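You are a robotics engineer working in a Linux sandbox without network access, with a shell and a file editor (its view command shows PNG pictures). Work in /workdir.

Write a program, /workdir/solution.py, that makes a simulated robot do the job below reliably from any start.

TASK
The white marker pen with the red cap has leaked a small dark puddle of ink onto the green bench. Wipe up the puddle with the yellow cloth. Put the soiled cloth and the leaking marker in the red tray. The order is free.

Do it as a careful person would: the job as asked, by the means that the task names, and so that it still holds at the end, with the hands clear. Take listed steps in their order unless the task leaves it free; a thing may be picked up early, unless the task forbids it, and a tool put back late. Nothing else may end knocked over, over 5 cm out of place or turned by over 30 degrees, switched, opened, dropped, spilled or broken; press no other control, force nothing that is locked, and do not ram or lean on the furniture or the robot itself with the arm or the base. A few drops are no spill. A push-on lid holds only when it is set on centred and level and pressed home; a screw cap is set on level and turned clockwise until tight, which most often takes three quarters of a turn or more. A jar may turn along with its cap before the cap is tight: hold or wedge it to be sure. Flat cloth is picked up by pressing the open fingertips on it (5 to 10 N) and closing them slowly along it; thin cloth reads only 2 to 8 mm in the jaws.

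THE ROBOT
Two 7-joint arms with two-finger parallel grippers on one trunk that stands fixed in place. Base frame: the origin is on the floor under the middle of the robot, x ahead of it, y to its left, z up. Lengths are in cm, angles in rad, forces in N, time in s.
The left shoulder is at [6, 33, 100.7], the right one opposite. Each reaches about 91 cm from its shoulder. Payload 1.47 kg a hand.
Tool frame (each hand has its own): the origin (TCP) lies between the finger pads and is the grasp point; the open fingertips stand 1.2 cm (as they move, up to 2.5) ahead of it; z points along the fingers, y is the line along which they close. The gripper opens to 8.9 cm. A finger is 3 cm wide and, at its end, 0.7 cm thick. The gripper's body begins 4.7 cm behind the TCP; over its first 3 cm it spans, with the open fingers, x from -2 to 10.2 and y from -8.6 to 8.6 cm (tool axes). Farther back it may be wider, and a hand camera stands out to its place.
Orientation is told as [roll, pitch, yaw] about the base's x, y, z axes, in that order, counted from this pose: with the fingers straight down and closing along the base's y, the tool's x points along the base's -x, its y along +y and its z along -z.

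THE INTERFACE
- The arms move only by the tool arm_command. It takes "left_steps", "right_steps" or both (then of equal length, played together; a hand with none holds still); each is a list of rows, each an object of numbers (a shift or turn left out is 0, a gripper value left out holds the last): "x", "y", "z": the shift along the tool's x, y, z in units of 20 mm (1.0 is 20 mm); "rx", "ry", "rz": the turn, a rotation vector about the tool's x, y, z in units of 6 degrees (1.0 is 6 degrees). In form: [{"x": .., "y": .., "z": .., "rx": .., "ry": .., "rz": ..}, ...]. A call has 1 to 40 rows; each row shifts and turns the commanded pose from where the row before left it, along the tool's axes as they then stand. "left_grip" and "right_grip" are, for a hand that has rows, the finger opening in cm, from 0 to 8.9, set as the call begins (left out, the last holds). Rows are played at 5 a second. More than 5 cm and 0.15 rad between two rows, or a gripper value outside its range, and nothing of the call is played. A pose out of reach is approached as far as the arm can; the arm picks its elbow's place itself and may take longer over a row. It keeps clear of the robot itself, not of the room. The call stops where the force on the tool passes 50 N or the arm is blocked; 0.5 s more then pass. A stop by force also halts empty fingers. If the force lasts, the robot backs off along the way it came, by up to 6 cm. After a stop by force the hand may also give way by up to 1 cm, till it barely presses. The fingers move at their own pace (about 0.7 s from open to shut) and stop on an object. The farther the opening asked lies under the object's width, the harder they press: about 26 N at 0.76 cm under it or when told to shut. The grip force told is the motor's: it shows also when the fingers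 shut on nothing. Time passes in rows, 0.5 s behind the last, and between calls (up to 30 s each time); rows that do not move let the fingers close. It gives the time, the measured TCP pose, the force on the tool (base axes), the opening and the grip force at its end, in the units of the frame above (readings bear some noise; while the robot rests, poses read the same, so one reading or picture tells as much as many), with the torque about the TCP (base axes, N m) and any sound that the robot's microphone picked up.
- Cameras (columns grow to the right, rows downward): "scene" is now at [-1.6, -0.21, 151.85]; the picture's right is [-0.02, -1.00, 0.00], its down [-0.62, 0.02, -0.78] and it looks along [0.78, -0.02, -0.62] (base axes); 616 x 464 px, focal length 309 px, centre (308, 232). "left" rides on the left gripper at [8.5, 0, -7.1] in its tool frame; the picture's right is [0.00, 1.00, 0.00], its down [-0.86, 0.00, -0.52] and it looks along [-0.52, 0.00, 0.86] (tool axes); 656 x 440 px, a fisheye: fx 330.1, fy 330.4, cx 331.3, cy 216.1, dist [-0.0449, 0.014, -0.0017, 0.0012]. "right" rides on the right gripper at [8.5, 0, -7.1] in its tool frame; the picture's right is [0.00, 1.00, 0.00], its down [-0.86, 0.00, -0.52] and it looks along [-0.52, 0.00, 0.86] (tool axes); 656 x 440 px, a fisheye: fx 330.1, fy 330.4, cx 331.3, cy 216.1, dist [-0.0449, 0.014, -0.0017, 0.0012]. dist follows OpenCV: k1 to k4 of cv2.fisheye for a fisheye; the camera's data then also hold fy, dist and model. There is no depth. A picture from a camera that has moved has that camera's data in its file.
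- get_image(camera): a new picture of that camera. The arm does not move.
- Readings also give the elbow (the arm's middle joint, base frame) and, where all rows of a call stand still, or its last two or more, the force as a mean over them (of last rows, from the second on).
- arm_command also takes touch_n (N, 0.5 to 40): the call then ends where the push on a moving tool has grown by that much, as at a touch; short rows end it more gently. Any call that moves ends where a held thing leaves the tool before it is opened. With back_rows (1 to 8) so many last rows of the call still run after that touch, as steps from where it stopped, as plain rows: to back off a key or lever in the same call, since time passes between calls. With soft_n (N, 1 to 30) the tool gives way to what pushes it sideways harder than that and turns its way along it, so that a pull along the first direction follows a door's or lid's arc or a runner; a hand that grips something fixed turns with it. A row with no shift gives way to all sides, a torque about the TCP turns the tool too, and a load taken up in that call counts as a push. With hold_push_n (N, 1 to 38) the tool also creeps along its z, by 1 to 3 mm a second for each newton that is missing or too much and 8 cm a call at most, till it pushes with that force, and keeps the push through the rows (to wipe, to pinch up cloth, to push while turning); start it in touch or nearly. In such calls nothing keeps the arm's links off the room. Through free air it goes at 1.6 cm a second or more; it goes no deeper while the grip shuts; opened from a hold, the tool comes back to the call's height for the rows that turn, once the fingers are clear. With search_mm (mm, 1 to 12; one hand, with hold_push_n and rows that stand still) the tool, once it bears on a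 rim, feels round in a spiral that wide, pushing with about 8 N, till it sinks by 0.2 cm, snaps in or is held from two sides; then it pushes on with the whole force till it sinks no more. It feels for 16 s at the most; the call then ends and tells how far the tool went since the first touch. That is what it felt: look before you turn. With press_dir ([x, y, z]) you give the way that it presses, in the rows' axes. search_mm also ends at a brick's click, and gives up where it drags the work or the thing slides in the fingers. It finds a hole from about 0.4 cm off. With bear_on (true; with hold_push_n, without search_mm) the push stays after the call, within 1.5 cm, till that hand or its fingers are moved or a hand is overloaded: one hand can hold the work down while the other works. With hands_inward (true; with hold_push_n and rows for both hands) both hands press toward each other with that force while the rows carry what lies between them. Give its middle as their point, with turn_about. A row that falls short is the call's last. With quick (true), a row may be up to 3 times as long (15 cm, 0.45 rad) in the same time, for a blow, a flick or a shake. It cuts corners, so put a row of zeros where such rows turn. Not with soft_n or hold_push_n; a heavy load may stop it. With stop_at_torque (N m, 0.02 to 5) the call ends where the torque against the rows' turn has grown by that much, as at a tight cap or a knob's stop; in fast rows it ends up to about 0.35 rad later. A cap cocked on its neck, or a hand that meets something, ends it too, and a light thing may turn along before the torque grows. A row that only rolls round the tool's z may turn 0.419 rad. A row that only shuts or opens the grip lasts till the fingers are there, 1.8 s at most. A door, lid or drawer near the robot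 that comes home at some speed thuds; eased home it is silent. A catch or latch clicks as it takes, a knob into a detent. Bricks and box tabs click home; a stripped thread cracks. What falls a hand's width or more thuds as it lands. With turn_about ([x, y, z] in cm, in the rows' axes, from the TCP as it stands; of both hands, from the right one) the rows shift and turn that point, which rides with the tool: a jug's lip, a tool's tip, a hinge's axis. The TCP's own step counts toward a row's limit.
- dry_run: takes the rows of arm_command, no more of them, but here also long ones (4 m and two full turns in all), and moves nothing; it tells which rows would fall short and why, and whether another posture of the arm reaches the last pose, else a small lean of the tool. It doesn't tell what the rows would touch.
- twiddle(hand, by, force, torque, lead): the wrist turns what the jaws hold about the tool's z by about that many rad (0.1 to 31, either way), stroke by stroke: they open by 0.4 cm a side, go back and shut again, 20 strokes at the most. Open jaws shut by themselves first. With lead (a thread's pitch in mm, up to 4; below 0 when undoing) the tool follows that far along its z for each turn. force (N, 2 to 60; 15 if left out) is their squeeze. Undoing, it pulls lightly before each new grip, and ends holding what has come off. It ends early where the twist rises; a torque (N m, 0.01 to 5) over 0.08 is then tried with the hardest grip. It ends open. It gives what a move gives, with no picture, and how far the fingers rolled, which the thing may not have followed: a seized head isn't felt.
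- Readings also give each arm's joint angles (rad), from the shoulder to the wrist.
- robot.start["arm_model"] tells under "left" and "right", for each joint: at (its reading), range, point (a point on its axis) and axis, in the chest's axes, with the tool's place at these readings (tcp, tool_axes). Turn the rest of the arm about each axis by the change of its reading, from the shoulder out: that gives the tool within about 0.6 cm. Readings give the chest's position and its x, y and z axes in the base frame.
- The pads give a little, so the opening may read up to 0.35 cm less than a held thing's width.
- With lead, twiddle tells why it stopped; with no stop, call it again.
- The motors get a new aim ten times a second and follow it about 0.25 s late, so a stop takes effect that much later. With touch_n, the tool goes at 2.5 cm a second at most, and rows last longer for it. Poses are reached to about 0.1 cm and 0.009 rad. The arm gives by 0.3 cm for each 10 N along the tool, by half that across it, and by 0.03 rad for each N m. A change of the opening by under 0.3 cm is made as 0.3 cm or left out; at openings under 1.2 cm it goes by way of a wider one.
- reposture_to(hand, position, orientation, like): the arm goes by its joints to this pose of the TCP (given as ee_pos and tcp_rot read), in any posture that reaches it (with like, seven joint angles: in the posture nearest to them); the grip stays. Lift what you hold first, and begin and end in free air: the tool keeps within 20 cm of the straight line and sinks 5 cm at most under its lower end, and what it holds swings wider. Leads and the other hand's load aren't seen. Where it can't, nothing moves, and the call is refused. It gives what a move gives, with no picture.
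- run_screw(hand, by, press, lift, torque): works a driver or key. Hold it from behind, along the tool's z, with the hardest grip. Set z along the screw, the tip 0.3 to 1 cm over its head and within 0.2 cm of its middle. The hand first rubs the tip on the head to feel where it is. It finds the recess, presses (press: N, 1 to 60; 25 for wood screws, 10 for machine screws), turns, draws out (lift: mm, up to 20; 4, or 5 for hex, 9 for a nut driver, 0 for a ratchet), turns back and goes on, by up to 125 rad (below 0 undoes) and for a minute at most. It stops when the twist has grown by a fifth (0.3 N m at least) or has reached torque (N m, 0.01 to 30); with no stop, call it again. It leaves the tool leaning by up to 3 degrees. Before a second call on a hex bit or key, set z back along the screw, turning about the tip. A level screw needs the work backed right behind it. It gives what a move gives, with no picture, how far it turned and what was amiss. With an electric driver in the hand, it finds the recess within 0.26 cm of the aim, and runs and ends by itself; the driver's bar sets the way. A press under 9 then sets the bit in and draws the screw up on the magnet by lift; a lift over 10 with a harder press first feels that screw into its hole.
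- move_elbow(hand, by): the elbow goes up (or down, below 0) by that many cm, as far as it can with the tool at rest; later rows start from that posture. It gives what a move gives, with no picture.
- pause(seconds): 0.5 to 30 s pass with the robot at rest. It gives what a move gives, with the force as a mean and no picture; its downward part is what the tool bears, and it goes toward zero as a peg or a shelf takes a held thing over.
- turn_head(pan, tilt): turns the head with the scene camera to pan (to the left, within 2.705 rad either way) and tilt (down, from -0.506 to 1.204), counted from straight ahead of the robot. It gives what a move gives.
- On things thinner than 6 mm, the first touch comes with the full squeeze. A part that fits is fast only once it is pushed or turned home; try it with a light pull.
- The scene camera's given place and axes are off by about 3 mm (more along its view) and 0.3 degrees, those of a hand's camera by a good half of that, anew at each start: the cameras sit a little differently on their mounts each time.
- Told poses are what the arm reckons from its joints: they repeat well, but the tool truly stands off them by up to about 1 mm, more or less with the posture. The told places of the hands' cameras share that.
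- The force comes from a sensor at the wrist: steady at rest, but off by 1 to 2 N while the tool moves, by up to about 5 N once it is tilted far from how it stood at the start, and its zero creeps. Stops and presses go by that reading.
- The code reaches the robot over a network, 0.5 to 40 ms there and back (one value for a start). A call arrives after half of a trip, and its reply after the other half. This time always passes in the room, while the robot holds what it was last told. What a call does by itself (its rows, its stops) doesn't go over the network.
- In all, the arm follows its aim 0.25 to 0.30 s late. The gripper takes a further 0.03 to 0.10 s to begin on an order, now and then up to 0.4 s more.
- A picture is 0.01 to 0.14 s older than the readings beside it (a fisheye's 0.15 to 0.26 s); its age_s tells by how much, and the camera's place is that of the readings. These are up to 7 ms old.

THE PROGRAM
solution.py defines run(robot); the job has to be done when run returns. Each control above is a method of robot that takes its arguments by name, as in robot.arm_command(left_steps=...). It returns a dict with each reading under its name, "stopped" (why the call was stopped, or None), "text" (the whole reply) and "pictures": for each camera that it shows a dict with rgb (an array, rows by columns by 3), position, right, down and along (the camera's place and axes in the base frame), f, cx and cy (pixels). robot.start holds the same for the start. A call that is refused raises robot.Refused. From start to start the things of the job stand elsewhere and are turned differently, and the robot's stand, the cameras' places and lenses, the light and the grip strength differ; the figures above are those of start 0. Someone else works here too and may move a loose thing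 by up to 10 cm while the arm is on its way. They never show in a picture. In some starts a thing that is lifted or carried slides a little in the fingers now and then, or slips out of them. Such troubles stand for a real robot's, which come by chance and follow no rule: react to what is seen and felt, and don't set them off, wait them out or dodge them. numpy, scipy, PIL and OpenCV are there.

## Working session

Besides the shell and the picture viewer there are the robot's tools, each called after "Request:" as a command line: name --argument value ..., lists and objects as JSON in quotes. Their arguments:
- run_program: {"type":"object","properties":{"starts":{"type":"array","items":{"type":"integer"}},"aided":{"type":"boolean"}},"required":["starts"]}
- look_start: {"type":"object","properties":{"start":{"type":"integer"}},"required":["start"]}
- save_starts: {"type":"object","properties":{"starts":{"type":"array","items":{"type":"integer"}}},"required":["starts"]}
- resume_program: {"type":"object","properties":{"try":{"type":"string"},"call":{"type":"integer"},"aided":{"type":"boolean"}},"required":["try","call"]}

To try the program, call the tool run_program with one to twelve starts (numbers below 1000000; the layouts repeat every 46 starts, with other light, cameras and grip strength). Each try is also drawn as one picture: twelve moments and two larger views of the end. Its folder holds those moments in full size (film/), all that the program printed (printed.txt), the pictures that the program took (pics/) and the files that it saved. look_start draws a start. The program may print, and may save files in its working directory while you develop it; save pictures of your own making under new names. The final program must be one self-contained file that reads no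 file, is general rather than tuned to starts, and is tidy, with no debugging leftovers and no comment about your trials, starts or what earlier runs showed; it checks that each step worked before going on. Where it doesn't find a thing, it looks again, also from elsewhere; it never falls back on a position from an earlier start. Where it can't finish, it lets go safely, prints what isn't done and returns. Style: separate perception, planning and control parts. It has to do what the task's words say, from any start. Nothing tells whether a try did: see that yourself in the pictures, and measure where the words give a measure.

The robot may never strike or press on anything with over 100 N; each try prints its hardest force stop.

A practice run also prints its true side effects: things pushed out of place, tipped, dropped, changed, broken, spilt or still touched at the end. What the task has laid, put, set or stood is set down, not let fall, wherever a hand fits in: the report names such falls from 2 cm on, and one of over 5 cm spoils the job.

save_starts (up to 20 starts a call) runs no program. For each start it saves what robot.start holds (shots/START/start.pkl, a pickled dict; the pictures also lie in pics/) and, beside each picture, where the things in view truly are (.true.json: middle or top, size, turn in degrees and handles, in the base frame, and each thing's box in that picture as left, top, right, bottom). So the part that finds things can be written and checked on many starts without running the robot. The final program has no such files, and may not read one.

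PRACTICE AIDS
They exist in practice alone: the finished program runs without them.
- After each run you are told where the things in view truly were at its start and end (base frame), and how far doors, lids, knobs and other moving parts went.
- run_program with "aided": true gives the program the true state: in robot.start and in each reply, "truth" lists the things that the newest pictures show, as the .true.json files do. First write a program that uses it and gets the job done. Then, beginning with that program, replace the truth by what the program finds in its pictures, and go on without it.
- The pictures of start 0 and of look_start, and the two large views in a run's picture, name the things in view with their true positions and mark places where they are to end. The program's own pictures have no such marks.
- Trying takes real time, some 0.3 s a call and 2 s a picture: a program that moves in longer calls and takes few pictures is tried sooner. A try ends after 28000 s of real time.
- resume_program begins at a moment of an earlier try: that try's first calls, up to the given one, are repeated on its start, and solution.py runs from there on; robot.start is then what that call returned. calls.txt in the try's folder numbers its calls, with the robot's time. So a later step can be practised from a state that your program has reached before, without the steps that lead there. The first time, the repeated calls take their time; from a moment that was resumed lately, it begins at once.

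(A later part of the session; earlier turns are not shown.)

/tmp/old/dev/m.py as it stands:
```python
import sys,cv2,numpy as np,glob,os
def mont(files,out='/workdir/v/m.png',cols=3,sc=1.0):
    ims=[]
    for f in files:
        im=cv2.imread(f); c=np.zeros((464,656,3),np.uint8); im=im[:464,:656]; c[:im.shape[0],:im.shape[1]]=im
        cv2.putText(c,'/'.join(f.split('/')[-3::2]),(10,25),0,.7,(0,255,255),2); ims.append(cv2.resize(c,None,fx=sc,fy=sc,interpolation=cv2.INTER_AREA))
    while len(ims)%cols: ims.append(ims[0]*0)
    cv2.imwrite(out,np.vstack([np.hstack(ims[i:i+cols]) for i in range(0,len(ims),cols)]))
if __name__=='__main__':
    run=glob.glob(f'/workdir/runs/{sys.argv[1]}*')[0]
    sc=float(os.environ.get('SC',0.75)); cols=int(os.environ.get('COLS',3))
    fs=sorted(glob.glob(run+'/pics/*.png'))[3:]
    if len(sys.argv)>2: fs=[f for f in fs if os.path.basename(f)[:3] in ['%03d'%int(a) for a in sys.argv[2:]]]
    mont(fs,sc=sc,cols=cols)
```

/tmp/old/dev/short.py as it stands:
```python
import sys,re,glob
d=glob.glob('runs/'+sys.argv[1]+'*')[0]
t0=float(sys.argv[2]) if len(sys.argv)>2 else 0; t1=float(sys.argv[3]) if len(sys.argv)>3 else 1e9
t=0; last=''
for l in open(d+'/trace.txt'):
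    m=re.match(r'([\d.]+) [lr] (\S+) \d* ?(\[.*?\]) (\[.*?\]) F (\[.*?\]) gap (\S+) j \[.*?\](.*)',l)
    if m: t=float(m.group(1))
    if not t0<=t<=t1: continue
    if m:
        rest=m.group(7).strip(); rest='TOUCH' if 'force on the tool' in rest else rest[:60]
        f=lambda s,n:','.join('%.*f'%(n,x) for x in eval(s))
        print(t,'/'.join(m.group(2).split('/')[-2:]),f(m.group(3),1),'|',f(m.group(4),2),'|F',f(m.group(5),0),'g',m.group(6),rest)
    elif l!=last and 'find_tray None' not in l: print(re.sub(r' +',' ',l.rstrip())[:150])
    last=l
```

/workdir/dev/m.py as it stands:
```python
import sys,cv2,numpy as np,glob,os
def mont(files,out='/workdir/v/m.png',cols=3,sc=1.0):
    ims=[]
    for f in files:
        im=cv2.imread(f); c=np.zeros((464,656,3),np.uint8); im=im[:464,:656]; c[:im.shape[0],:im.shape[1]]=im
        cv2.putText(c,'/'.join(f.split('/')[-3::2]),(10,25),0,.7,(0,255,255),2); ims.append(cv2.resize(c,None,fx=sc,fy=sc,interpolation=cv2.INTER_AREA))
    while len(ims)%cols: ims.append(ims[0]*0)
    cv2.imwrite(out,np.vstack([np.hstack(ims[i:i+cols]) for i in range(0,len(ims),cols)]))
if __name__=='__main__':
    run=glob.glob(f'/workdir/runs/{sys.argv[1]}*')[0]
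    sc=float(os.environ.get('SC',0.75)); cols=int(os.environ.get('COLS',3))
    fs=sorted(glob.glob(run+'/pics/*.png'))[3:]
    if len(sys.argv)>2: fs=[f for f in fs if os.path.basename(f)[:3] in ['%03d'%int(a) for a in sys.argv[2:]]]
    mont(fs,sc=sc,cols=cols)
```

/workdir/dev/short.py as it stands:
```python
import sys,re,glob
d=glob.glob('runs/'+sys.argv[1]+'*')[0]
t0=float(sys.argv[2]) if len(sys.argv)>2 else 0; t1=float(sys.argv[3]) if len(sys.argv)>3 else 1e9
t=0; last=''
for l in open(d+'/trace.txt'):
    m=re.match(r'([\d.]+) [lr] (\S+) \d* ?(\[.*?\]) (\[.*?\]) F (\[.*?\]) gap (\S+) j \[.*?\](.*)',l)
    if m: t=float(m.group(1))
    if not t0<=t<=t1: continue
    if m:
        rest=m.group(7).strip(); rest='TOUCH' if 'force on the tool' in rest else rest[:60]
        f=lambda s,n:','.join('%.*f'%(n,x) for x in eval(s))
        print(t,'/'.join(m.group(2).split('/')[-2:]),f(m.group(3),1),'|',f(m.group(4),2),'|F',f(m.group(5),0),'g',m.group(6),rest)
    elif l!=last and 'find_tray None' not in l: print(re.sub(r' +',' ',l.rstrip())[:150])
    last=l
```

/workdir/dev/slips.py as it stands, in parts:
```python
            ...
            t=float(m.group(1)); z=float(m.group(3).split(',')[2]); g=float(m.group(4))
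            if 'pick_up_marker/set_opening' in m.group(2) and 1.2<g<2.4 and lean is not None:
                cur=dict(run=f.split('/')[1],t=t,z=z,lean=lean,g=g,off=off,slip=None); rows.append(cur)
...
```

Request:
run_program --starts '[3,9,15,21,27,16,22,28,5,11,2,6]' --aided true

```text
start 3: the program ran to its end; ended at 133 s after 71 calls; force stops 0; side effects: none; picture: runs/035_start3/film.png
truly, at the start (base frame, cm): 
truly, at the end (base frame, cm):

start 9: the program ran to its end; ended at 159 s after 91 calls; force stops 0; side effects: none; picture: runs/035_start9/film.png
truly, at the start (base frame, cm): cleaning cloth middle [56.8, 19.8, 76.1], its own corners [[46.7, 27.8, 76.1], [48.7, 10.2, 76.1], [66.3, 12.0, 76.1], [64.4, 29.6, 76.1]], 100% lying open; reject tray middle [70.0, -17.0, 78.7], turned 0.0 degrees; marker pen middle [52.0, -32.0, 76.9], turned -20.0 degrees; lamp bracket middle [58.2, -48.1, 90.0], turned 85.0 degrees; lamp bracket middle [55.4, -49.9, 89.6], turned 83.0 degrees; lamp bracket middle [57.2, -45.6, 84.6], turned 112.0 degrees; lamp bracket middle [59.6, -45.7, 87.4], turned -99.0 degrees; lamp bracket middle [55.5, -48.9, 84.1], turned -45.0 degrees; lamp bracket middle [55.6, -46.2, 83.1], turned -26.0 degrees; lamp bracket middle [60.8, -46.9, 84.1], turned 6.0 degrees; lamp bracket middle [56.5, -53.4, 86.0], turned -24.0 degrees; thumb screw middle [59.8, 0.5, 76.8], turned -10.0 degrees; lamp bracket middle [55.4, -53.8, 85.3], turned -117.0 degrees; lamp bracket middle [67.6, -43.4, 87.5], turned -123.0 degrees; thumb screw middle [62.2, 4.2, 76.8], turned 170.0 degrees; lamp bracket middle [58.3, -46.5, 79.9], turned 26.0 degrees
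truly, at the end (base frame, cm): 
stow_marker: the marker slipped out of the right hand

start 15: the program ran to its end; ended at 150 s after 82 calls; force stops 0; side effects: none; picture: runs/035_start15/film.png
truly, at the start (base frame, cm): 
truly, at the end (base frame, cm):

start 21: the program ran to its end; ended at 151 s after 82 calls; force stops 0; side effects: none; picture: runs/035_start21/film.png
truly, at the start (base frame, cm): cleaning cloth middle [61.8, 19.8, 76.1], its own corners [[51.7, 27.8, 76.1], [53.7, 10.2, 76.1], [71.3, 12.0, 76.1], [69.4, 29.6, 76.1]], 100% lying open; reject tray middle [75.0, -17.0, 78.7], turned 0.0 degrees; marker pen middle [55.6, -19.8, 76.9], turned -171.0 degrees; lamp bracket middle [63.2, -48.1, 90.0], turned 85.0 degrees; lamp bracket middle [60.4, -49.9, 89.6], turned 83.0 degrees; lamp bracket middle [62.2, -45.6, 84.6], turned 112.0 degrees; lamp bracket middle [64.6, -45.7, 87.4], turned -99.0 degrees; lamp bracket middle [60.6, -46.2, 83.1], turned -26.0 degrees; lamp bracket middle [60.5, -48.9, 84.1], turned -45.0 degrees; lamp bracket middle [65.8, -46.9, 84.1], turned 6.0 degrees; lamp bracket middle [61.5, -53.4, 86.0], turned -24.0 degrees; lamp bracket middle [60.4, -53.8, 85.3], turned -117.0 degrees; lamp bracket middle [72.6, -43.4, 87.5], turned -123.0 degrees; lamp bracket middle [67.5, -44.6, 81.4], turned 176.0 degrees; lamp bracket middle [63.3, -46.5, 79.9], turned 26.0 degrees; thumb screw middle [64.8, 0.5, 76.8], turned -10.0 degrees
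truly, at the end (base frame, cm):

start 27: the program ran to its end; ended at 155 s after 86 calls; force stops 0; side effects: none; picture: runs/035_start27/film.png
truly, at the start (base frame, cm): 
truly, at the end (base frame, cm):

start 16: the program ran to its end; ended at 176 s after 97 calls; force stops 0; side effects: none; picture: runs/035_start16/film.png
truly, at the start (base frame, cm): cleaning cloth middle [66.8, 19.8, 76.1], its own corners [[56.7, 27.8, 76.1], [58.7, 10.2, 76.1], [76.3, 12.0, 76.1], [74.4, 29.6, 76.1]], 100% lying open; reject tray middle [80.0, -17.0, 78.7], turned 0.0 degrees; marker pen middle [65.4, -30.9, 76.9], turned 79.0 degrees; lamp bracket middle [68.2, -48.1, 90.0], turned 85.0 degrees; lamp bracket middle [67.2, -45.6, 84.6], turned 112.0 degrees; lamp bracket middle [65.4, -49.9, 89.6], turned 83.0 degrees; lamp bracket middle [69.6, -45.7, 87.4], turned -99.0 degrees; lamp bracket middle [65.6, -46.2, 83.1], turned -26.0 degrees; lamp bracket middle [65.5, -48.9, 84.1], turned -45.0 degrees; lamp bracket middle [70.8, -46.9, 84.1], turned 6.0 degrees
truly, at the end (base frame, cm):

start 22: the program ran to its end; ended at 165 s after 90 calls; force stops 0; side effects: none; picture: runs/035_start22/film.png
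truly, at the start (base frame, cm): 
truly, at the end (base frame, cm):

start 28: the program ran to its end; ended at 169 s after 95 calls; force stops 0; side effects: none; picture: runs/035_start28/film.png
truly, at the start (base frame, cm): 
truly, at the end (base frame, cm):

start 5: the program ran to its end; ended at 155 s after 82 calls; force stops 0; side effects: none; picture: runs/035_start5/film.png
truly, at the start (base frame, cm): cleaning cloth middle [66.8, 14.8, 76.1], its own corners [[56.7, 22.8, 76.1], [58.7, 5.2, 76.1], [76.3, 7.0, 76.1], [74.4, 24.6, 76.1]], 100% lying open; reject tray middle [80.0, -22.0, 78.7], turned 0.0 degrees; marker pen middle [61.0, -37.4, 76.9], turned -155.0 degrees; thumb screw middle [69.8, -4.5, 76.8], turned -10.0 degrees; lamp bracket middle [65.4, -54.9, 89.6], turned 83.0 degrees
truly, at the end (base frame, cm): 
stow_marker: the tray stood too near the marker

start 11: the program ran to its end; ended at 128 s after 75 calls; force stops 0; side effects: none; picture: runs/035_start11/film.png
truly, at the start (base frame, cm): cleaning cloth middle [66.8, 14.8, 76.1], its own corners [[56.7, 22.8, 76.1], [58.7, 5.2, 76.1], [76.3, 7.0, 76.1], [74.4, 24.6, 76.1]], 100% lying open; reject tray middle [80.0, -22.0, 78.7], turned 0.0 degrees; marker pen middle [61.6, -29.0, 76.9], turned 128.0 degrees; lamp bracket middle [67.2, -50.6, 84.6], turned 112.0 degrees; thumb screw middle [69.8, -4.5, 76.8], turned -10.0 degrees; lamp bracket middle [65.4, -54.9, 89.6], turned 83.0 degrees; lamp bracket middle [65.6, -51.2, 83.1], turned -26.0 degrees; lamp bracket middle [68.2, -53.1, 90.0], turned 85.0 degrees; lamp bracket middle [69.6, -50.7, 87.4], turned -99.0 degrees
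truly, at the end (base frame, cm):

start 2: the program ran to its end; ended at 155 s after 84 calls; force stops 0; side effects: none; picture: runs/035_start2/film.png
truly, at the start (base frame, cm): cleaning cloth middle [66.8, 24.8, 76.1], its own corners [[56.7, 32.8, 76.1], [58.7, 15.2, 76.1], [76.3, 17.0, 76.1], [74.4, 34.6, 76.1]], 100% lying open; reject tray middle [80.0, -12.0, 78.7], turned 0.0 degrees; marker pen middle [71.4, -29.4, 76.9], turned 16.0 degrees
truly, at the end (base frame, cm): 
stow_marker: the tray stood too near the marker

start 6: the program ran to its end; ended at 170 s after 100 calls; force stops 0; side effects: none; picture: runs/035_start6/film.png
truly, at the start (base frame, cm): 
truly, at the end (base frame, cm): 
stow_marker: the tray stood too near the marker
stow_marker: the tray stood too near the marker
```

```bash
cd /workdir; for s in 3 9 15 21 27 16 22 28 5 11 2 6; do echo "== $s"; python3 dev/short.py 035_start$s | sed -n '/HOOK END/,$p' | grep -E "find_marker |plan_rolling|plan_righting|plan_marker_grasp|!!|slide|left the|up_marker/(feel|set_op)|close_on" | cut -c1-130 | awk '/slide/{n++; if(n%2)next} {print}' | uniq | head -26 | sed -E 's/pick_up_marker\///; s/ > //' ; done | head -230
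```

```text
== 3
find_marker [ 60.96 -32.67] -179.8
plan_marker_grasp [ 55.96 -31.71 79.57] yaw -176 lean [ 21. -20.] stroke None
find_marker [ 61.27 -32.4 ] -179.7
103.9 close_on_marker/set_opening 56.0,-31.5,79.5 | 0.39,0.33,-3.01 |F 0,0,1 g 1.8 
plan_righting [ 55.98 -26.9 79.82] yaw -180 lean [20. -0.]
107.7 feel 55.9,-26.9,79.8 | 0.00,0.35,-3.14 |F 0,0,0 g 1.76 
111.6 feel 56.0,-26.9,78.9 | 0.00,0.35,-3.14 |F -0,0,1 g 2.96 TOUCH
112.7 feel 56.0,-26.9,78.9 | 0.00,0.35,-3.14 |F -0,0,1 g 2.96 TOUCH
113.8 close_on_marker/set_opening 56.0,-26.9,79.0 | 0.00,0.35,3.14 |F 0,-1,1 g 1.84 
114.7 feel 56.0,-26.9,79.2 | 0.00,0.35,-3.14 |F -0,0,0 g 1.84 
118.4 feel 53.3,-26.9,86.4 | 0.00,0.35,-3.14 |F 0,0,0 g 1.84 
find_marker [ 76.78 -13.57] -179.9
== 9
find_marker [ 56.34 -37.37] -179.1
plan_marker_grasp [ 51.34 -36.47 79.44] yaw -175 lean [ 21. -20.] stroke None
find_marker [ 56.3 -37.47] -179.6
103.0 close_on_marker/set_opening 51.4,-36.5,79.3 | 0.38,0.33,-3.00 |F -0,0,0 g 1.77 
plan_righting [ 51.3 -31.98 79.72] yaw -179 lean [20. 0.]
105.5 feel 51.3,-34.4,79.6 | 0.18,0.34,-3.06 |F -0,0,1 g 1.77 TOUCH
106.7 feel 51.4,-34.5,79.6 | 0.18,0.34,-3.07 |F -2,-1,3 g 1.77 
107.8 feel 51.4,-34.2,79.6 | 0.13,0.35,-3.08 |F -1,1,4 g 1.77 TOUCH
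109.0 feel 51.4,-34.3,79.6 | 0.14,0.35,-3.08 |F 1,1,3 g 1.77 
110.1 feel 51.3,-34.1,79.6 | 0.11,0.35,-3.09 |F -1,1,4 g 1.77 TOUCH
111.3 feel 51.3,-34.1,79.7 | 0.10,0.35,-3.09 |F -1,1,6 g 1.77 
115.4 feel 51.3,-34.3,79.0 | 0.10,0.35,-3.10 |F -1,-0,1 g 2.97 TOUCH
116.5 feel 51.3,-34.3,79.0 | 0.10,0.35,-3.10 |F -0,-0,1 g 2.97 TOUCH
117.6 close_on_marker/set_opening 51.3,-34.3,79.0 | 0.10,0.35,-3.10 |F 0,-0,1 g 1.8 
118.5 feel 51.3,-34.3,79.3 | 0.10,0.35,-3.10 |F -0,-0,0 g 1.8 
122.2 feel 48.7,-33.6,86.3 | 0.10,0.34,-3.09 |F 0,-0,0 g 1.8 
122.9 lay_marker_in_tray/move 48.6,-33.6,86.8 | 0.10,0.35,-3.10 |F 0,0,0 g 0.0 stopped in row 1 (right hand): the held thing left 
!! stow_marker: the marker slipped out of the right hand
find_marker [ 50.21 -33.3 ] 177.9
plan_marker_grasp [ 49.21 -33.27 78.44] yaw -182 lean [0. 0.] stroke None
find_marker [ 50.41 -33.38] 177.7
140.5 close_on_marker/set_opening 49.2,-33.3,78.5 | 0.00,0.01,3.10 |F -0,0,1 g 2.01 
plan_righting None
141.4 feel 49.1,-33.3,78.7 | -0.00,0.01,3.10 |F 0,0,-0 g 2.01 
145.2 feel 49.2,-33.3,86.5 | 0.01,0.00,3.10 |F -0,0,-0 g 2.01 
find_marker [ 71.97 -20.25] 178.1
== 15
find_marker [ 70.14 -37.88] -0.3
plan_marker_grasp None
plan_rolling [ 70.15 -37.39 80.35] yaw -90 lean [ -0. -20.] stroke [0.01635268 2.90949298]
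find_marker [ 70.2 -37.92] -0.7
103.2 slide 70.2,-34.6,79.8 | 0.00,-0.35,-1.58 |F -0,-0,3 g 1.44 
find_marker [ 70.31 -36.61] -0.2
plan_marker_grasp [ 70.31 -35.77 79.13] yaw -180 lean [ -0. -21.] stroke None
find_marker [ 70.14 -36.53] 0.7
120.9 close_on_marker/set_opening 70.3,-35.7,79.1 | 0.37,0.00,3.14 |F -0,-0,-0 g 1.68 
plan_righting [ 70.3 -32.51 79.41] yaw -180 lean [-0. -0.]
123.7 feel 70.3,-32.5,79.4 | -0.00,0.00,-3.14 |F 0,-0,-0 g 1.68 
127.7 feel 70.3,-32.5,78.5 | -0.00,0.00,-3.14 |F -0,-1,0 g 3.0 TOUCH
128.9 feel 70.3,-32.5,78.5 | -0.00,0.00,-3.14 |F 0,-0,0 g 3.0 TOUCH
130.0 close_on_marker/set_opening 70.3,-32.5,78.5 | -0.00,0.00,-3.14 |F 0,-0,1 g 1.64 
130.8 feel 70.3,-32.5,78.7 | -0.00,0.00,-3.14 |F 0,-1,-0 g 1.64 
134.5 feel 70.3,-32.5,86.5 | -0.00,0.00,-3.14 |F 0,-0,-0 g 1.64 
find_marker [ 86.76 -19.72] 90.0
== 21
find_marker [ 64.32 -37.41] -179.3
plan_marker_grasp None
plan_rolling [ 64.31 -36.93 80.33] yaw -89 lean [ 0. -20.] stroke [-0.03795979 2.9092913 ]
find_marker [ 64.33 -37.38] -179.5
105.7 slide 64.3,-34.0,79.6 | -0.00,-0.35,-1.56 |F -1,0,2 g 1.56 
find_marker [ 64.39 -36.38] 179.3
plan_marker_grasp [ 64.4 -35.54 79.12] yaw -181 lean [ -0. -21.] stroke None
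find_marker [ 64.62 -36.07] -179.5
123.9 close_on_marker/set_opening 64.4,-35.3,79.1 | 0.37,0.00,3.13 |F 1,1,1 g 1.68 
plan_righting [ 64.39 -32.59 79.43] yaw -181 lean [ 0. -0.]
126.7 feel 64.4,-32.6,79.4 | 0.00,0.00,3.13 |F 0,0,-0 g 1.68 
130.7 feel 64.4,-32.6,78.5 | 0.00,0.00,3.13 |F -0,0,0 g 2.96 TOUCH
131.8 feel 64.4,-32.6,78.5 | 0.00,0.00,3.13 |F -0,0,0 g 2.96 TOUCH
133.0 close_on_marker/set_opening 64.4,-32.5,78.5 | 0.00,0.00,3.13 |F 0,1,1 g 1.68 
133.8 feel 64.4,-32.6,78.7 | 0.00,0.00,3.13 |F -0,0,-0 g 1.68 
137.6 feel 64.5,-32.6,86.3 | 0.00,0.00,3.13 |F 0,0,-0 g 1.64 
find_marker [ 76.44 -14.17] 178.3
== 27
find_marker [ 59.77 -32.79] -0.5
plan_marker_grasp None
plan_rolling [ 59.77 -32.3 80.31] yaw -91 lean [ -0. -20.] stroke [0.02722426 2.90941156]
find_marker [ 59.87 -32.73] -0.1
105.1 slide 59.8,-29.4,79.7 | 0.00,-0.35,-1.58 |F 0,-0,-0 g 1.45 
find_marker [ 59.8 -31.54] 0.2
plan_marker_grasp [ 59.79 -30.7 79.1 ] yaw -180 lean [ 0. -21.] stroke None
find_marker [ 59.67 -31.39] 0.5
124.4 close_on_marker/set_opening 59.9,-30.6,79.2 | 0.37,0.00,-3.14 |F -0,-2,4 g 1.65 
plan_righting [ 59.83 -26.96 79.55] yaw -180 lean [-0. -0.]
125.8 feel 59.9,-30.2,79.2 | 0.31,0.00,-3.14 |F 0,1,0 g 1.65 TOUCH
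126.9 feel 59.9,-30.3,79.3 | 0.31,0.00,-3.14 |F 0,0,0 g 1.65 
129.9 feel 59.8,-26.9,79.5 | 0.01,-0.00,-3.14 |F 0,0,-0 g 1.65 
134.2 feel 59.8,-26.9,78.5 | 0.00,0.00,-3.14 |F 0,0,1 g 2.99 TOUCH
135.3 feel 59.8,-26.9,78.5 | 0.00,-0.00,-3.14 |F -0,0,0 g 2.99 TOUCH
136.5 close_on_marker/set_opening 59.8,-26.9,78.5 | 0.00,0.00,-3.13 |F 1,1,1 g 1.65 
137.4 feel 59.8,-26.9,78.8 | 0.00,-0.00,-3.13 |F 0,-0,0 g 1.65 
141.2 feel 59.8,-26.9,86.3 | 0.00,0.00,-3.13 |F 0,0,-0 g 1.65 
find_marker [67.89 -8.53] 179.7
== 16
find_marker [ 69.09 -38.43] -0.9
plan_marker_grasp None
plan_rolling [ 69.1 -37.66 80.17] yaw -91 lean [ -0. -20.] stroke [0.03699605 2.32733711]
find_marker [ 69.16 -38.67] -0.5
106.2 slide 69.2,-35.7,79.7 | 0.00,-0.35,-1.59 |F -1,0,3 g 1.53 
find_marker [ 69.17 -37.52] -0.5
plan_marker_grasp None
plan_rolling [ 69.18 -37.03 80.27] yaw -91 lean [ -0. -20.] stroke [0.02752585 2.90940872]
find_marker [ 69.15 -37.57] -0.5
129.1 slide 69.2,-34.2,79.7 | -0.00,-0.35,-1.58 |F -1,0,2 g 1.53 
find_marker [ 69.09 -35.79] 0.6
plan_marker_grasp [ 69.08 -34.96 79.06] yaw -179 lean [ 0. -21.] stroke None
find_marker [ 69.22 -36.11] 0.3
147.2 close_on_marker/set_opening 69.0,-35.3,79.0 | 0.37,0.01,-3.14 |F 0,0,-0 g 1.68 
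plan_righting [ 68.99 -32.1 79.34] yaw -180 lean [0. 0.]
150.0 feel 69.0,-32.2,79.4 | 0.00,0.01,-3.14 |F 0,0,-0 g 1.68 
154.2 feel 69.1,-32.1,78.5 | 0.00,0.01,-3.14 |F -0,0,0 g 2.95 TOUCH
155.3 feel 69.0,-32.1,78.5 | 0.00,0.01,-3.14 |F -0,0,0 g 2.95 TOUCH
156.4 close_on_marker/set_opening 69.0,-32.1,78.5 | 0.00,0.01,-3.14 |F 0,1,0 g 1.64 
157.3 feel 69.0,-32.1,78.7 | 0.00,0.01,-3.14 |F 0,0,-0 g 1.64 
161.1 feel 69.0,-32.1,86.3 | 0.00,0.01,-3.14 |F 0,0,-1 g 1.64 
find_marker [ 85.21 -19.25] 89.3
== 22
find_marker [ 64.49 -38.09] 0.4
plan_marker_grasp None
plan_rolling [ 64.49 -37.6 80.31] yaw -90 lean [ 0. -20.] stroke [-0.02103223 2.90946291]
find_marker [ 64.62 -38.17] -0.1
114.2 slide 64.4,-34.8,79.7 | 0.00,-0.35,-1.56 |F -0,0,2 g 1.48 
find_marker [ 64.52 -36.71] -0.2
plan_marker_grasp [ 59.53 -35.72 79.47] yaw -176 lean [ 20. -20.] stroke None
find_marker [ 65.06 -36.97] -0.1
134.1 close_on_marker/set_opening 59.6,-36.0,79.3 | 0.39,0.32,-3.02 |F 0,0,0 g 1.68 
plan_righting [ 59.6 -30.98 79.7 ] yaw -180 lean [20. -0.]
138.2 feel 59.6,-31.0,79.8 | 0.00,0.35,3.14 |F 0,0,0 g 1.68 
142.1 feel 59.6,-31.0,78.8 | 0.00,0.35,3.14 |F -0,0,0 g 2.96 TOUCH
143.2 feel 59.6,-31.0,78.8 | 0.00,0.35,3.14 |F -0,-0,0 g 2.96 TOUCH
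144.6 close_on_marker/set_opening 59.6,-31.0,78.9 | 0.00,0.35,3.14 |F 0,0,1 g 1.68 
145.5 feel 59.6,-31.0,79.1 | 0.00,0.35,3.14 |F -0,0,-0 g 1.68 
149.3 feel 57.0,-30.9,86.2 | 0.00,0.35,3.14 |F 0,0,-0 g 1.68 
find_marker [ 73.08 -15.26] 178.7
== 28
find_marker [ 65.27 -38.42] -179.4
plan_marker_grasp None
plan_rolling [ 65.26 -37.93 80.33] yaw -89 lean [ 0. -20.] stroke [-0.03277501 2.90935433]
find_marker [ 65.29 -38.58] -179.3
103.5 slide 65.3,-35.2,79.8 | -0.00,-0.35,-1.56 |F -0,0,3 g 1.52 
find_marker [ 65.35 -37.05] -178.9
plan_marker_grasp None
plan_rolling [ 65.34 -36.8 80.35] yaw -89 lean [ 0. -16.] stroke [-0.05395134 2.9413978 ]
find_marker [ 65.2 -37.12] 179.8
122.8 slide 65.3,-33.9,79.9 | -0.00,-0.28,-1.55 |F 0,0,3 g 1.48 
find_marker [ 65.34 -35.39] 179.4
plan_marker_grasp [ 65.35 -34.85 78.98] yaw -181 lean [ -0. -15.] stroke None
find_marker [ 65.57 -35.7 ] -179.8
142.1 close_on_marker/set_opening 65.4,-35.2,79.0 | 0.26,-0.00,3.13 |F 0,-0,-0 g 1.68 
plan_righting [ 65.38 -32.25 79.23] yaw -180 lean [-0. 0.]
144.6 feel 65.4,-32.2,79.2 | 0.00,0.00,3.14 |F 0,0,-1 g 1.68 
148.4 feel 65.4,-32.2,78.5 | 0.00,0.00,3.14 |F -0,-0,0 g 2.96 TOUCH
149.5 feel 65.4,-32.2,78.5 | 0.00,0.00,3.14 |F -0,-0,0 g 2.96 TOUCH
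150.8 close_on_marker/set_opening 65.4,-32.2,78.5 | 0.00,0.00,3.14 |F 0,0,0 g 1.64 
151.8 feel 65.4,-32.2,78.8 | 0.00,0.00,3.14 |F 0,-0,-0 g 1.64 
155.5 feel 65.3,-32.2,86.3 | 0.00,0.00,3.14 |F 0,0,-1 g 1.64 
find_marker [ 77.24 -13.82] -179.4
== 5
find_marker [ 75.04 -32.56] 179.6
plan_marker_grasp None
plan_rolling [ 75.03 -34.18 79.93] yaw -90 lean [ 0. 20.] stroke [-0.00395028 -0.58189438]
!! stow_marker: the tray stood too near the marker
find_marker [ 74.97 -32.35] 179.2
plan_marker_grasp [ 75.96 -33.05 79.07] yaw -181 lean [ 0. 18.] stroke None
find_marker [ 74.7 -32.57] 178.8
126.0 close_on_marker/set_opening 75.9,-33.2,79.0 | -0.31,-0.00,3.13 |F 1,-0,0 g 1.68 
plan_righting [ 75.88 -36.04 79.29] yaw -181 lean [-0. 0.]
128.6 feel 75.9,-36.0,79.3 | 0.01,0.01,3.13 |F 0,0,-0 g 1.68 
132.6 feel 75.9,-36.0,78.5 | 0.00,0.00,3.13 |F 0,0,1 g 2.96 TOUCH
133.8 feel 75.8,-36.0,78.5 | 0.00,0.00,3.13 |F 0,-0,1 g 2.96 TOUCH
135.2 close_on_marker/set_opening 75.9,-36.0,78.6 | 0.00,0.00,3.13 |F 1,1,1 g 1.68 
135.9 feel 75.8,-36.0,78.8 | 0.01,0.00,3.13 |F 0,0,-0 g 1.68 
139.7 feel 75.9,-36.0,86.5 | 0.00,0.00,3.13 |F 0,0,-0 g 1.68 
find_marker [ 85.14 -20.66] 91.2
== 11
find_marker [ 66.64 -39.7 ] -3.3
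find_marker [ 66.64 -39.96] -3.2
plan_marker_grasp [ 65.69 -39.07 79.26] yaw -183 lean [ -1. -21.] stroke None
find_marker [ 66.4 -39.8] -2.7
99.8 close_on_marker/set_opening 65.7,-39.0,79.2 | 0.37,0.00,3.09 |F 0,0,0 g 1.67 
plan_righting [ 65.83 -36.25 79.5 ] yaw -183 lean [-0. 0.]
102.6 feel 65.8,-36.3,79.5 | -0.01,0.00,3.09 |F 0,0,0 g 1.67 
106.5 feel 65.8,-36.3,78.6 | -0.01,0.00,3.09 |F -0,0,0 g 2.96 TOUCH
107.7 feel 65.8,-36.3,78.6 | -0.01,0.00,3.09 |F -0,0,1 g 2.96 TOUCH
108.8 close_on_marker/set_opening 65.8,-36.3,78.6 | -0.01,0.00,3.09 |F 0,-1,1 g 1.63 
109.6 feel 65.8,-36.3,78.8 | -0.01,0.00,3.09 |F 0,-0,0 g 1.63 
113.4 feel 65.8,-36.2,86.5 | -0.01,0.00,3.09 |F 0,0,0 g 1.63 
find_marker [ 85.5 -18.77] 90.9
== 2
find_marker [ 65.27 -38.42] -179.4
plan_marker_grasp None
plan_rolling [ 65.26 -37.93 80.33] yaw -89 lean [ 0. -20.] stroke [-0.03277501 2.90935433]
find_marker [ 65.29 -38.58] -179.3
103.5 slide 65.3,-35.2,79.8 | -0.00,-0.35,-1.56 |F -0,0,3 g 1.52 
find_marker [ 65.35 -37.05] -178.9
plan_marker_grasp None
plan_rolling [ 65.34 -36.8 80.35] yaw -89 lean [ 0. -16.] stroke [-0.05395134 2.9413978 ]
find_marker [ 65.2 -37.12] 179.8
122.8 slide 65.3,-33.9,79.9 | -0.00,-0.28,-1.55 |F 0,0,3 g 1.48 
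find_marker [ 65.34 -35.39] 179.4
plan_marker_grasp [ 65.35 -34.85 78.98] yaw -181 lean [ -0. -15.] stroke None
find_marker [ 65.57 -35.7 ] -179.8
142.1 close_on_marker/set_opening 65.4,-35.2,79.0 | 0.26,-0.00,3.13 |F 0,-0,-0 g 1.68 
plan_righting [ 65.38 -32.25 79.23] yaw -180 lean [-0. 0.]
144.6 feel 65.4,-32.2,79.2 | 0.00,0.00,3.14 |F 0,0,-1 g 1.68 
148.4 feel 65.4,-32.2,78.5 | 0.00,0.00,3.14 |F -0,-0,0 g 2.96 TOUCH
149.5 feel 65.4,-32.2,78.5 | 0.00,0.00,3.14 |F -0,-0,0 g 2.96 TOUCH
150.8 close_on_marker/set_opening 65.4,-32.2,78.5 | 0.00,0.00,3.14 |F 0,0,0 g 1.64 
151.8 feel 65.4,-32.2,78.8 | 0.00,0.00,3.14 |F 0,-0,-0 g 1.64 
155.5 feel 65.3,-32.2,86.3 | 0.00,0.00,3.14 |F 0,0,-1 g 1.64 
find_marker [ 77.24 -13.82] -179.4
== 6
find_marker [ 63.63 -18.41] -89.2
plan_marker_grasp None
plan_rolling [ 61.26 -18.45 79.39] yaw 1 lean [36. 0.] stroke [-0.54265696 -0.00722831]
!! stow_marker: the tray stood too near the marker
find_marker [ 63.72 -18.34] -89.3
plan_marker_grasp None
plan_rolling [ 63.95 -18.34 80.39] yaw 1 lean [8. 0.] stroke [-2.98520096 -0.03465446]
!! stow_marker: the tray stood too near the marker
find_marker [ 63.75 -18.43] -89.4
plan_marker_grasp [ 63.46 -18.43 78.84] yaw -89 lean [9. 0.] stroke None
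find_marker [ 63.91 -18.25] -89.1
150.7 close_on_marker/set_opening 63.7,-18.4,78.8 | 0.16,0.00,-1.56 |F -0,-0,-0 g 1.67 
plan_righting None
151.4 feel 63.7,-18.4,79.1 | 0.16,0.00,-1.56 |F -1,0,-1 g 1.67 
155.0 feel 62.5,-18.5,86.5 | 0.16,0.00,-1.56 |F -1,0,-1 g 1.67 
```

```bash
cd /workdir; ls runs/035_start9/pics | grep png | tr '\n' ' '; python3 dev/short.py 035_start9 100 126; grep -n "finger_force\|grip" runs/035_start9/calls.txt | head -3; sed -n 50,72p runs/035_start9/calls.txt | cut -c1-200
```

```text
000_left.png 000_right.png 000_scene.png 005_right.png 013_right.png 017_right.png 024_right.png 053_right.png 054_right.png 055_right.png 059_right.png 066_right.png 081_right.png 089_right.png 093_right.png 100_right.png 105_right.png 106_scene.png 114_right.png 100.5 come_down/feel 51.4,-36.6,79.4 | 0.39,0.33,-3.00 |F -0,-0,1 g 2.97 TOUCH
101.6 come_down/feel 51.4,-36.5,79.3 | 0.38,0.33,-3.00 |F 0,-0,1 g 2.97 TOUCH
103.0 close_on_marker/set_opening 51.4,-36.5,79.3 | 0.38,0.33,-3.00 |F -0,0,0 g 1.77 
 > find_marker_shift 0.25
 > plan_righting [ 51.3 -31.98 79.72] yaw -179 lean [20. 0.]
105.5 pick_up_marker/feel 51.3,-34.4,79.6 | 0.18,0.34,-3.06 |F -0,0,1 g 1.77 TOUCH
106.7 pick_up_marker/feel 51.4,-34.5,79.6 | 0.18,0.34,-3.07 |F -2,-1,3 g 1.77 
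107.8 pick_up_marker/feel 51.4,-34.2,79.6 | 0.13,0.35,-3.08 |F -1,1,4 g 1.77 TOUCH
109.0 pick_up_marker/feel 51.4,-34.3,79.6 | 0.14,0.35,-3.08 |F 1,1,3 g 1.77 
110.1 pick_up_marker/feel 51.3,-34.1,79.6 | 0.11,0.35,-3.09 |F -1,1,4 g 1.77 TOUCH
111.3 pick_up_marker/feel 51.3,-34.1,79.7 | 0.10,0.35,-3.09 |F -1,1,6 g 1.77 
112.9 release/set_opening 51.3,-34.1,79.6 | 0.10,0.35,-3.10 |F 0,0,0 g 2.97 
113.8 pick_up_marker/release 51.3,-34.1,79.7 | 0.10,0.35,-3.10 |F 0,0,0 g 2.97 
115.4 pick_up_marker/feel 51.3,-34.3,79.0 | 0.10,0.35,-3.10 |F -1,-0,1 g 2.97 TOUCH
116.5 pick_up_marker/feel 51.3,-34.3,79.0 | 0.10,0.35,-3.10 |F -0,-0,1 g 2.97 TOUCH
117.6 close_on_marker/set_opening 51.3,-34.3,79.0 | 0.10,0.35,-3.10 |F 0,-0,1 g 1.8 
 > find_marker_shift 0.0
 > plan_drawing_out [ 51.3 -34.29 79.31] yaw -178 lean [20. -5.]
118.5 pick_up_marker/feel 51.3,-34.3,79.3 | 0.10,0.35,-3.10 |F -0,-0,0 g 1.8 
122.2 pick_up_marker/feel 48.7,-33.6,86.3 | 0.10,0.34,-3.09 |F 0,-0,0 g 1.8 
 > plan_marker_placing [ 65.77 -19.51 79.54] yaw -179 lean [20. -8.]
 > plan_low_route [array([ 48.4, -33.5, 87.2]), array([ 63. , -18.4, 87.1])]
122.9 lay_marker_in_tray/move 48.6,-33.6,86.8 | 0.10,0.35,-3.10 |F 0,0,0 g 0.0 stopped in row 1 (right hand): the held thing left the tool;
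124.0 lay_marker_in_tray/move 48.6,-33.6,86.8 | 0.10,0.35,-3.09 |F 0,-0,0 g 0.0 
!! stow_marker: the marker slipped out of the right hand
50 103.0 s arm_command
51 103.0 s get_image
52 105.5 s arm_command
53 106.7 s arm_command
54 107.8 s arm_command
55 109.0 s arm_command
56 110.1 s arm_command
57 111.3 s arm_command
58 112.9 s arm_command
59 113.8 s arm_command
60 115.4 s arm_command
61 116.5 s arm_command
62 117.6 s arm_command
63 117.7 s get_image
64 118.5 s arm_command
65 122.2 s arm_command
66 122.9 s arm_command
67 124.0 s arm_command
68 126.2 s arm_command
69 127.6 s arm_command
70 127.6 s get_image
71 130.1 s arm_command
72 131.1 s arm_command
```

```bash
cd /workdir; SC=0.8 COLS=3 python3 dev/m.py 035_start9 59 66 81 89 93 100
```

```text
(no output)
```

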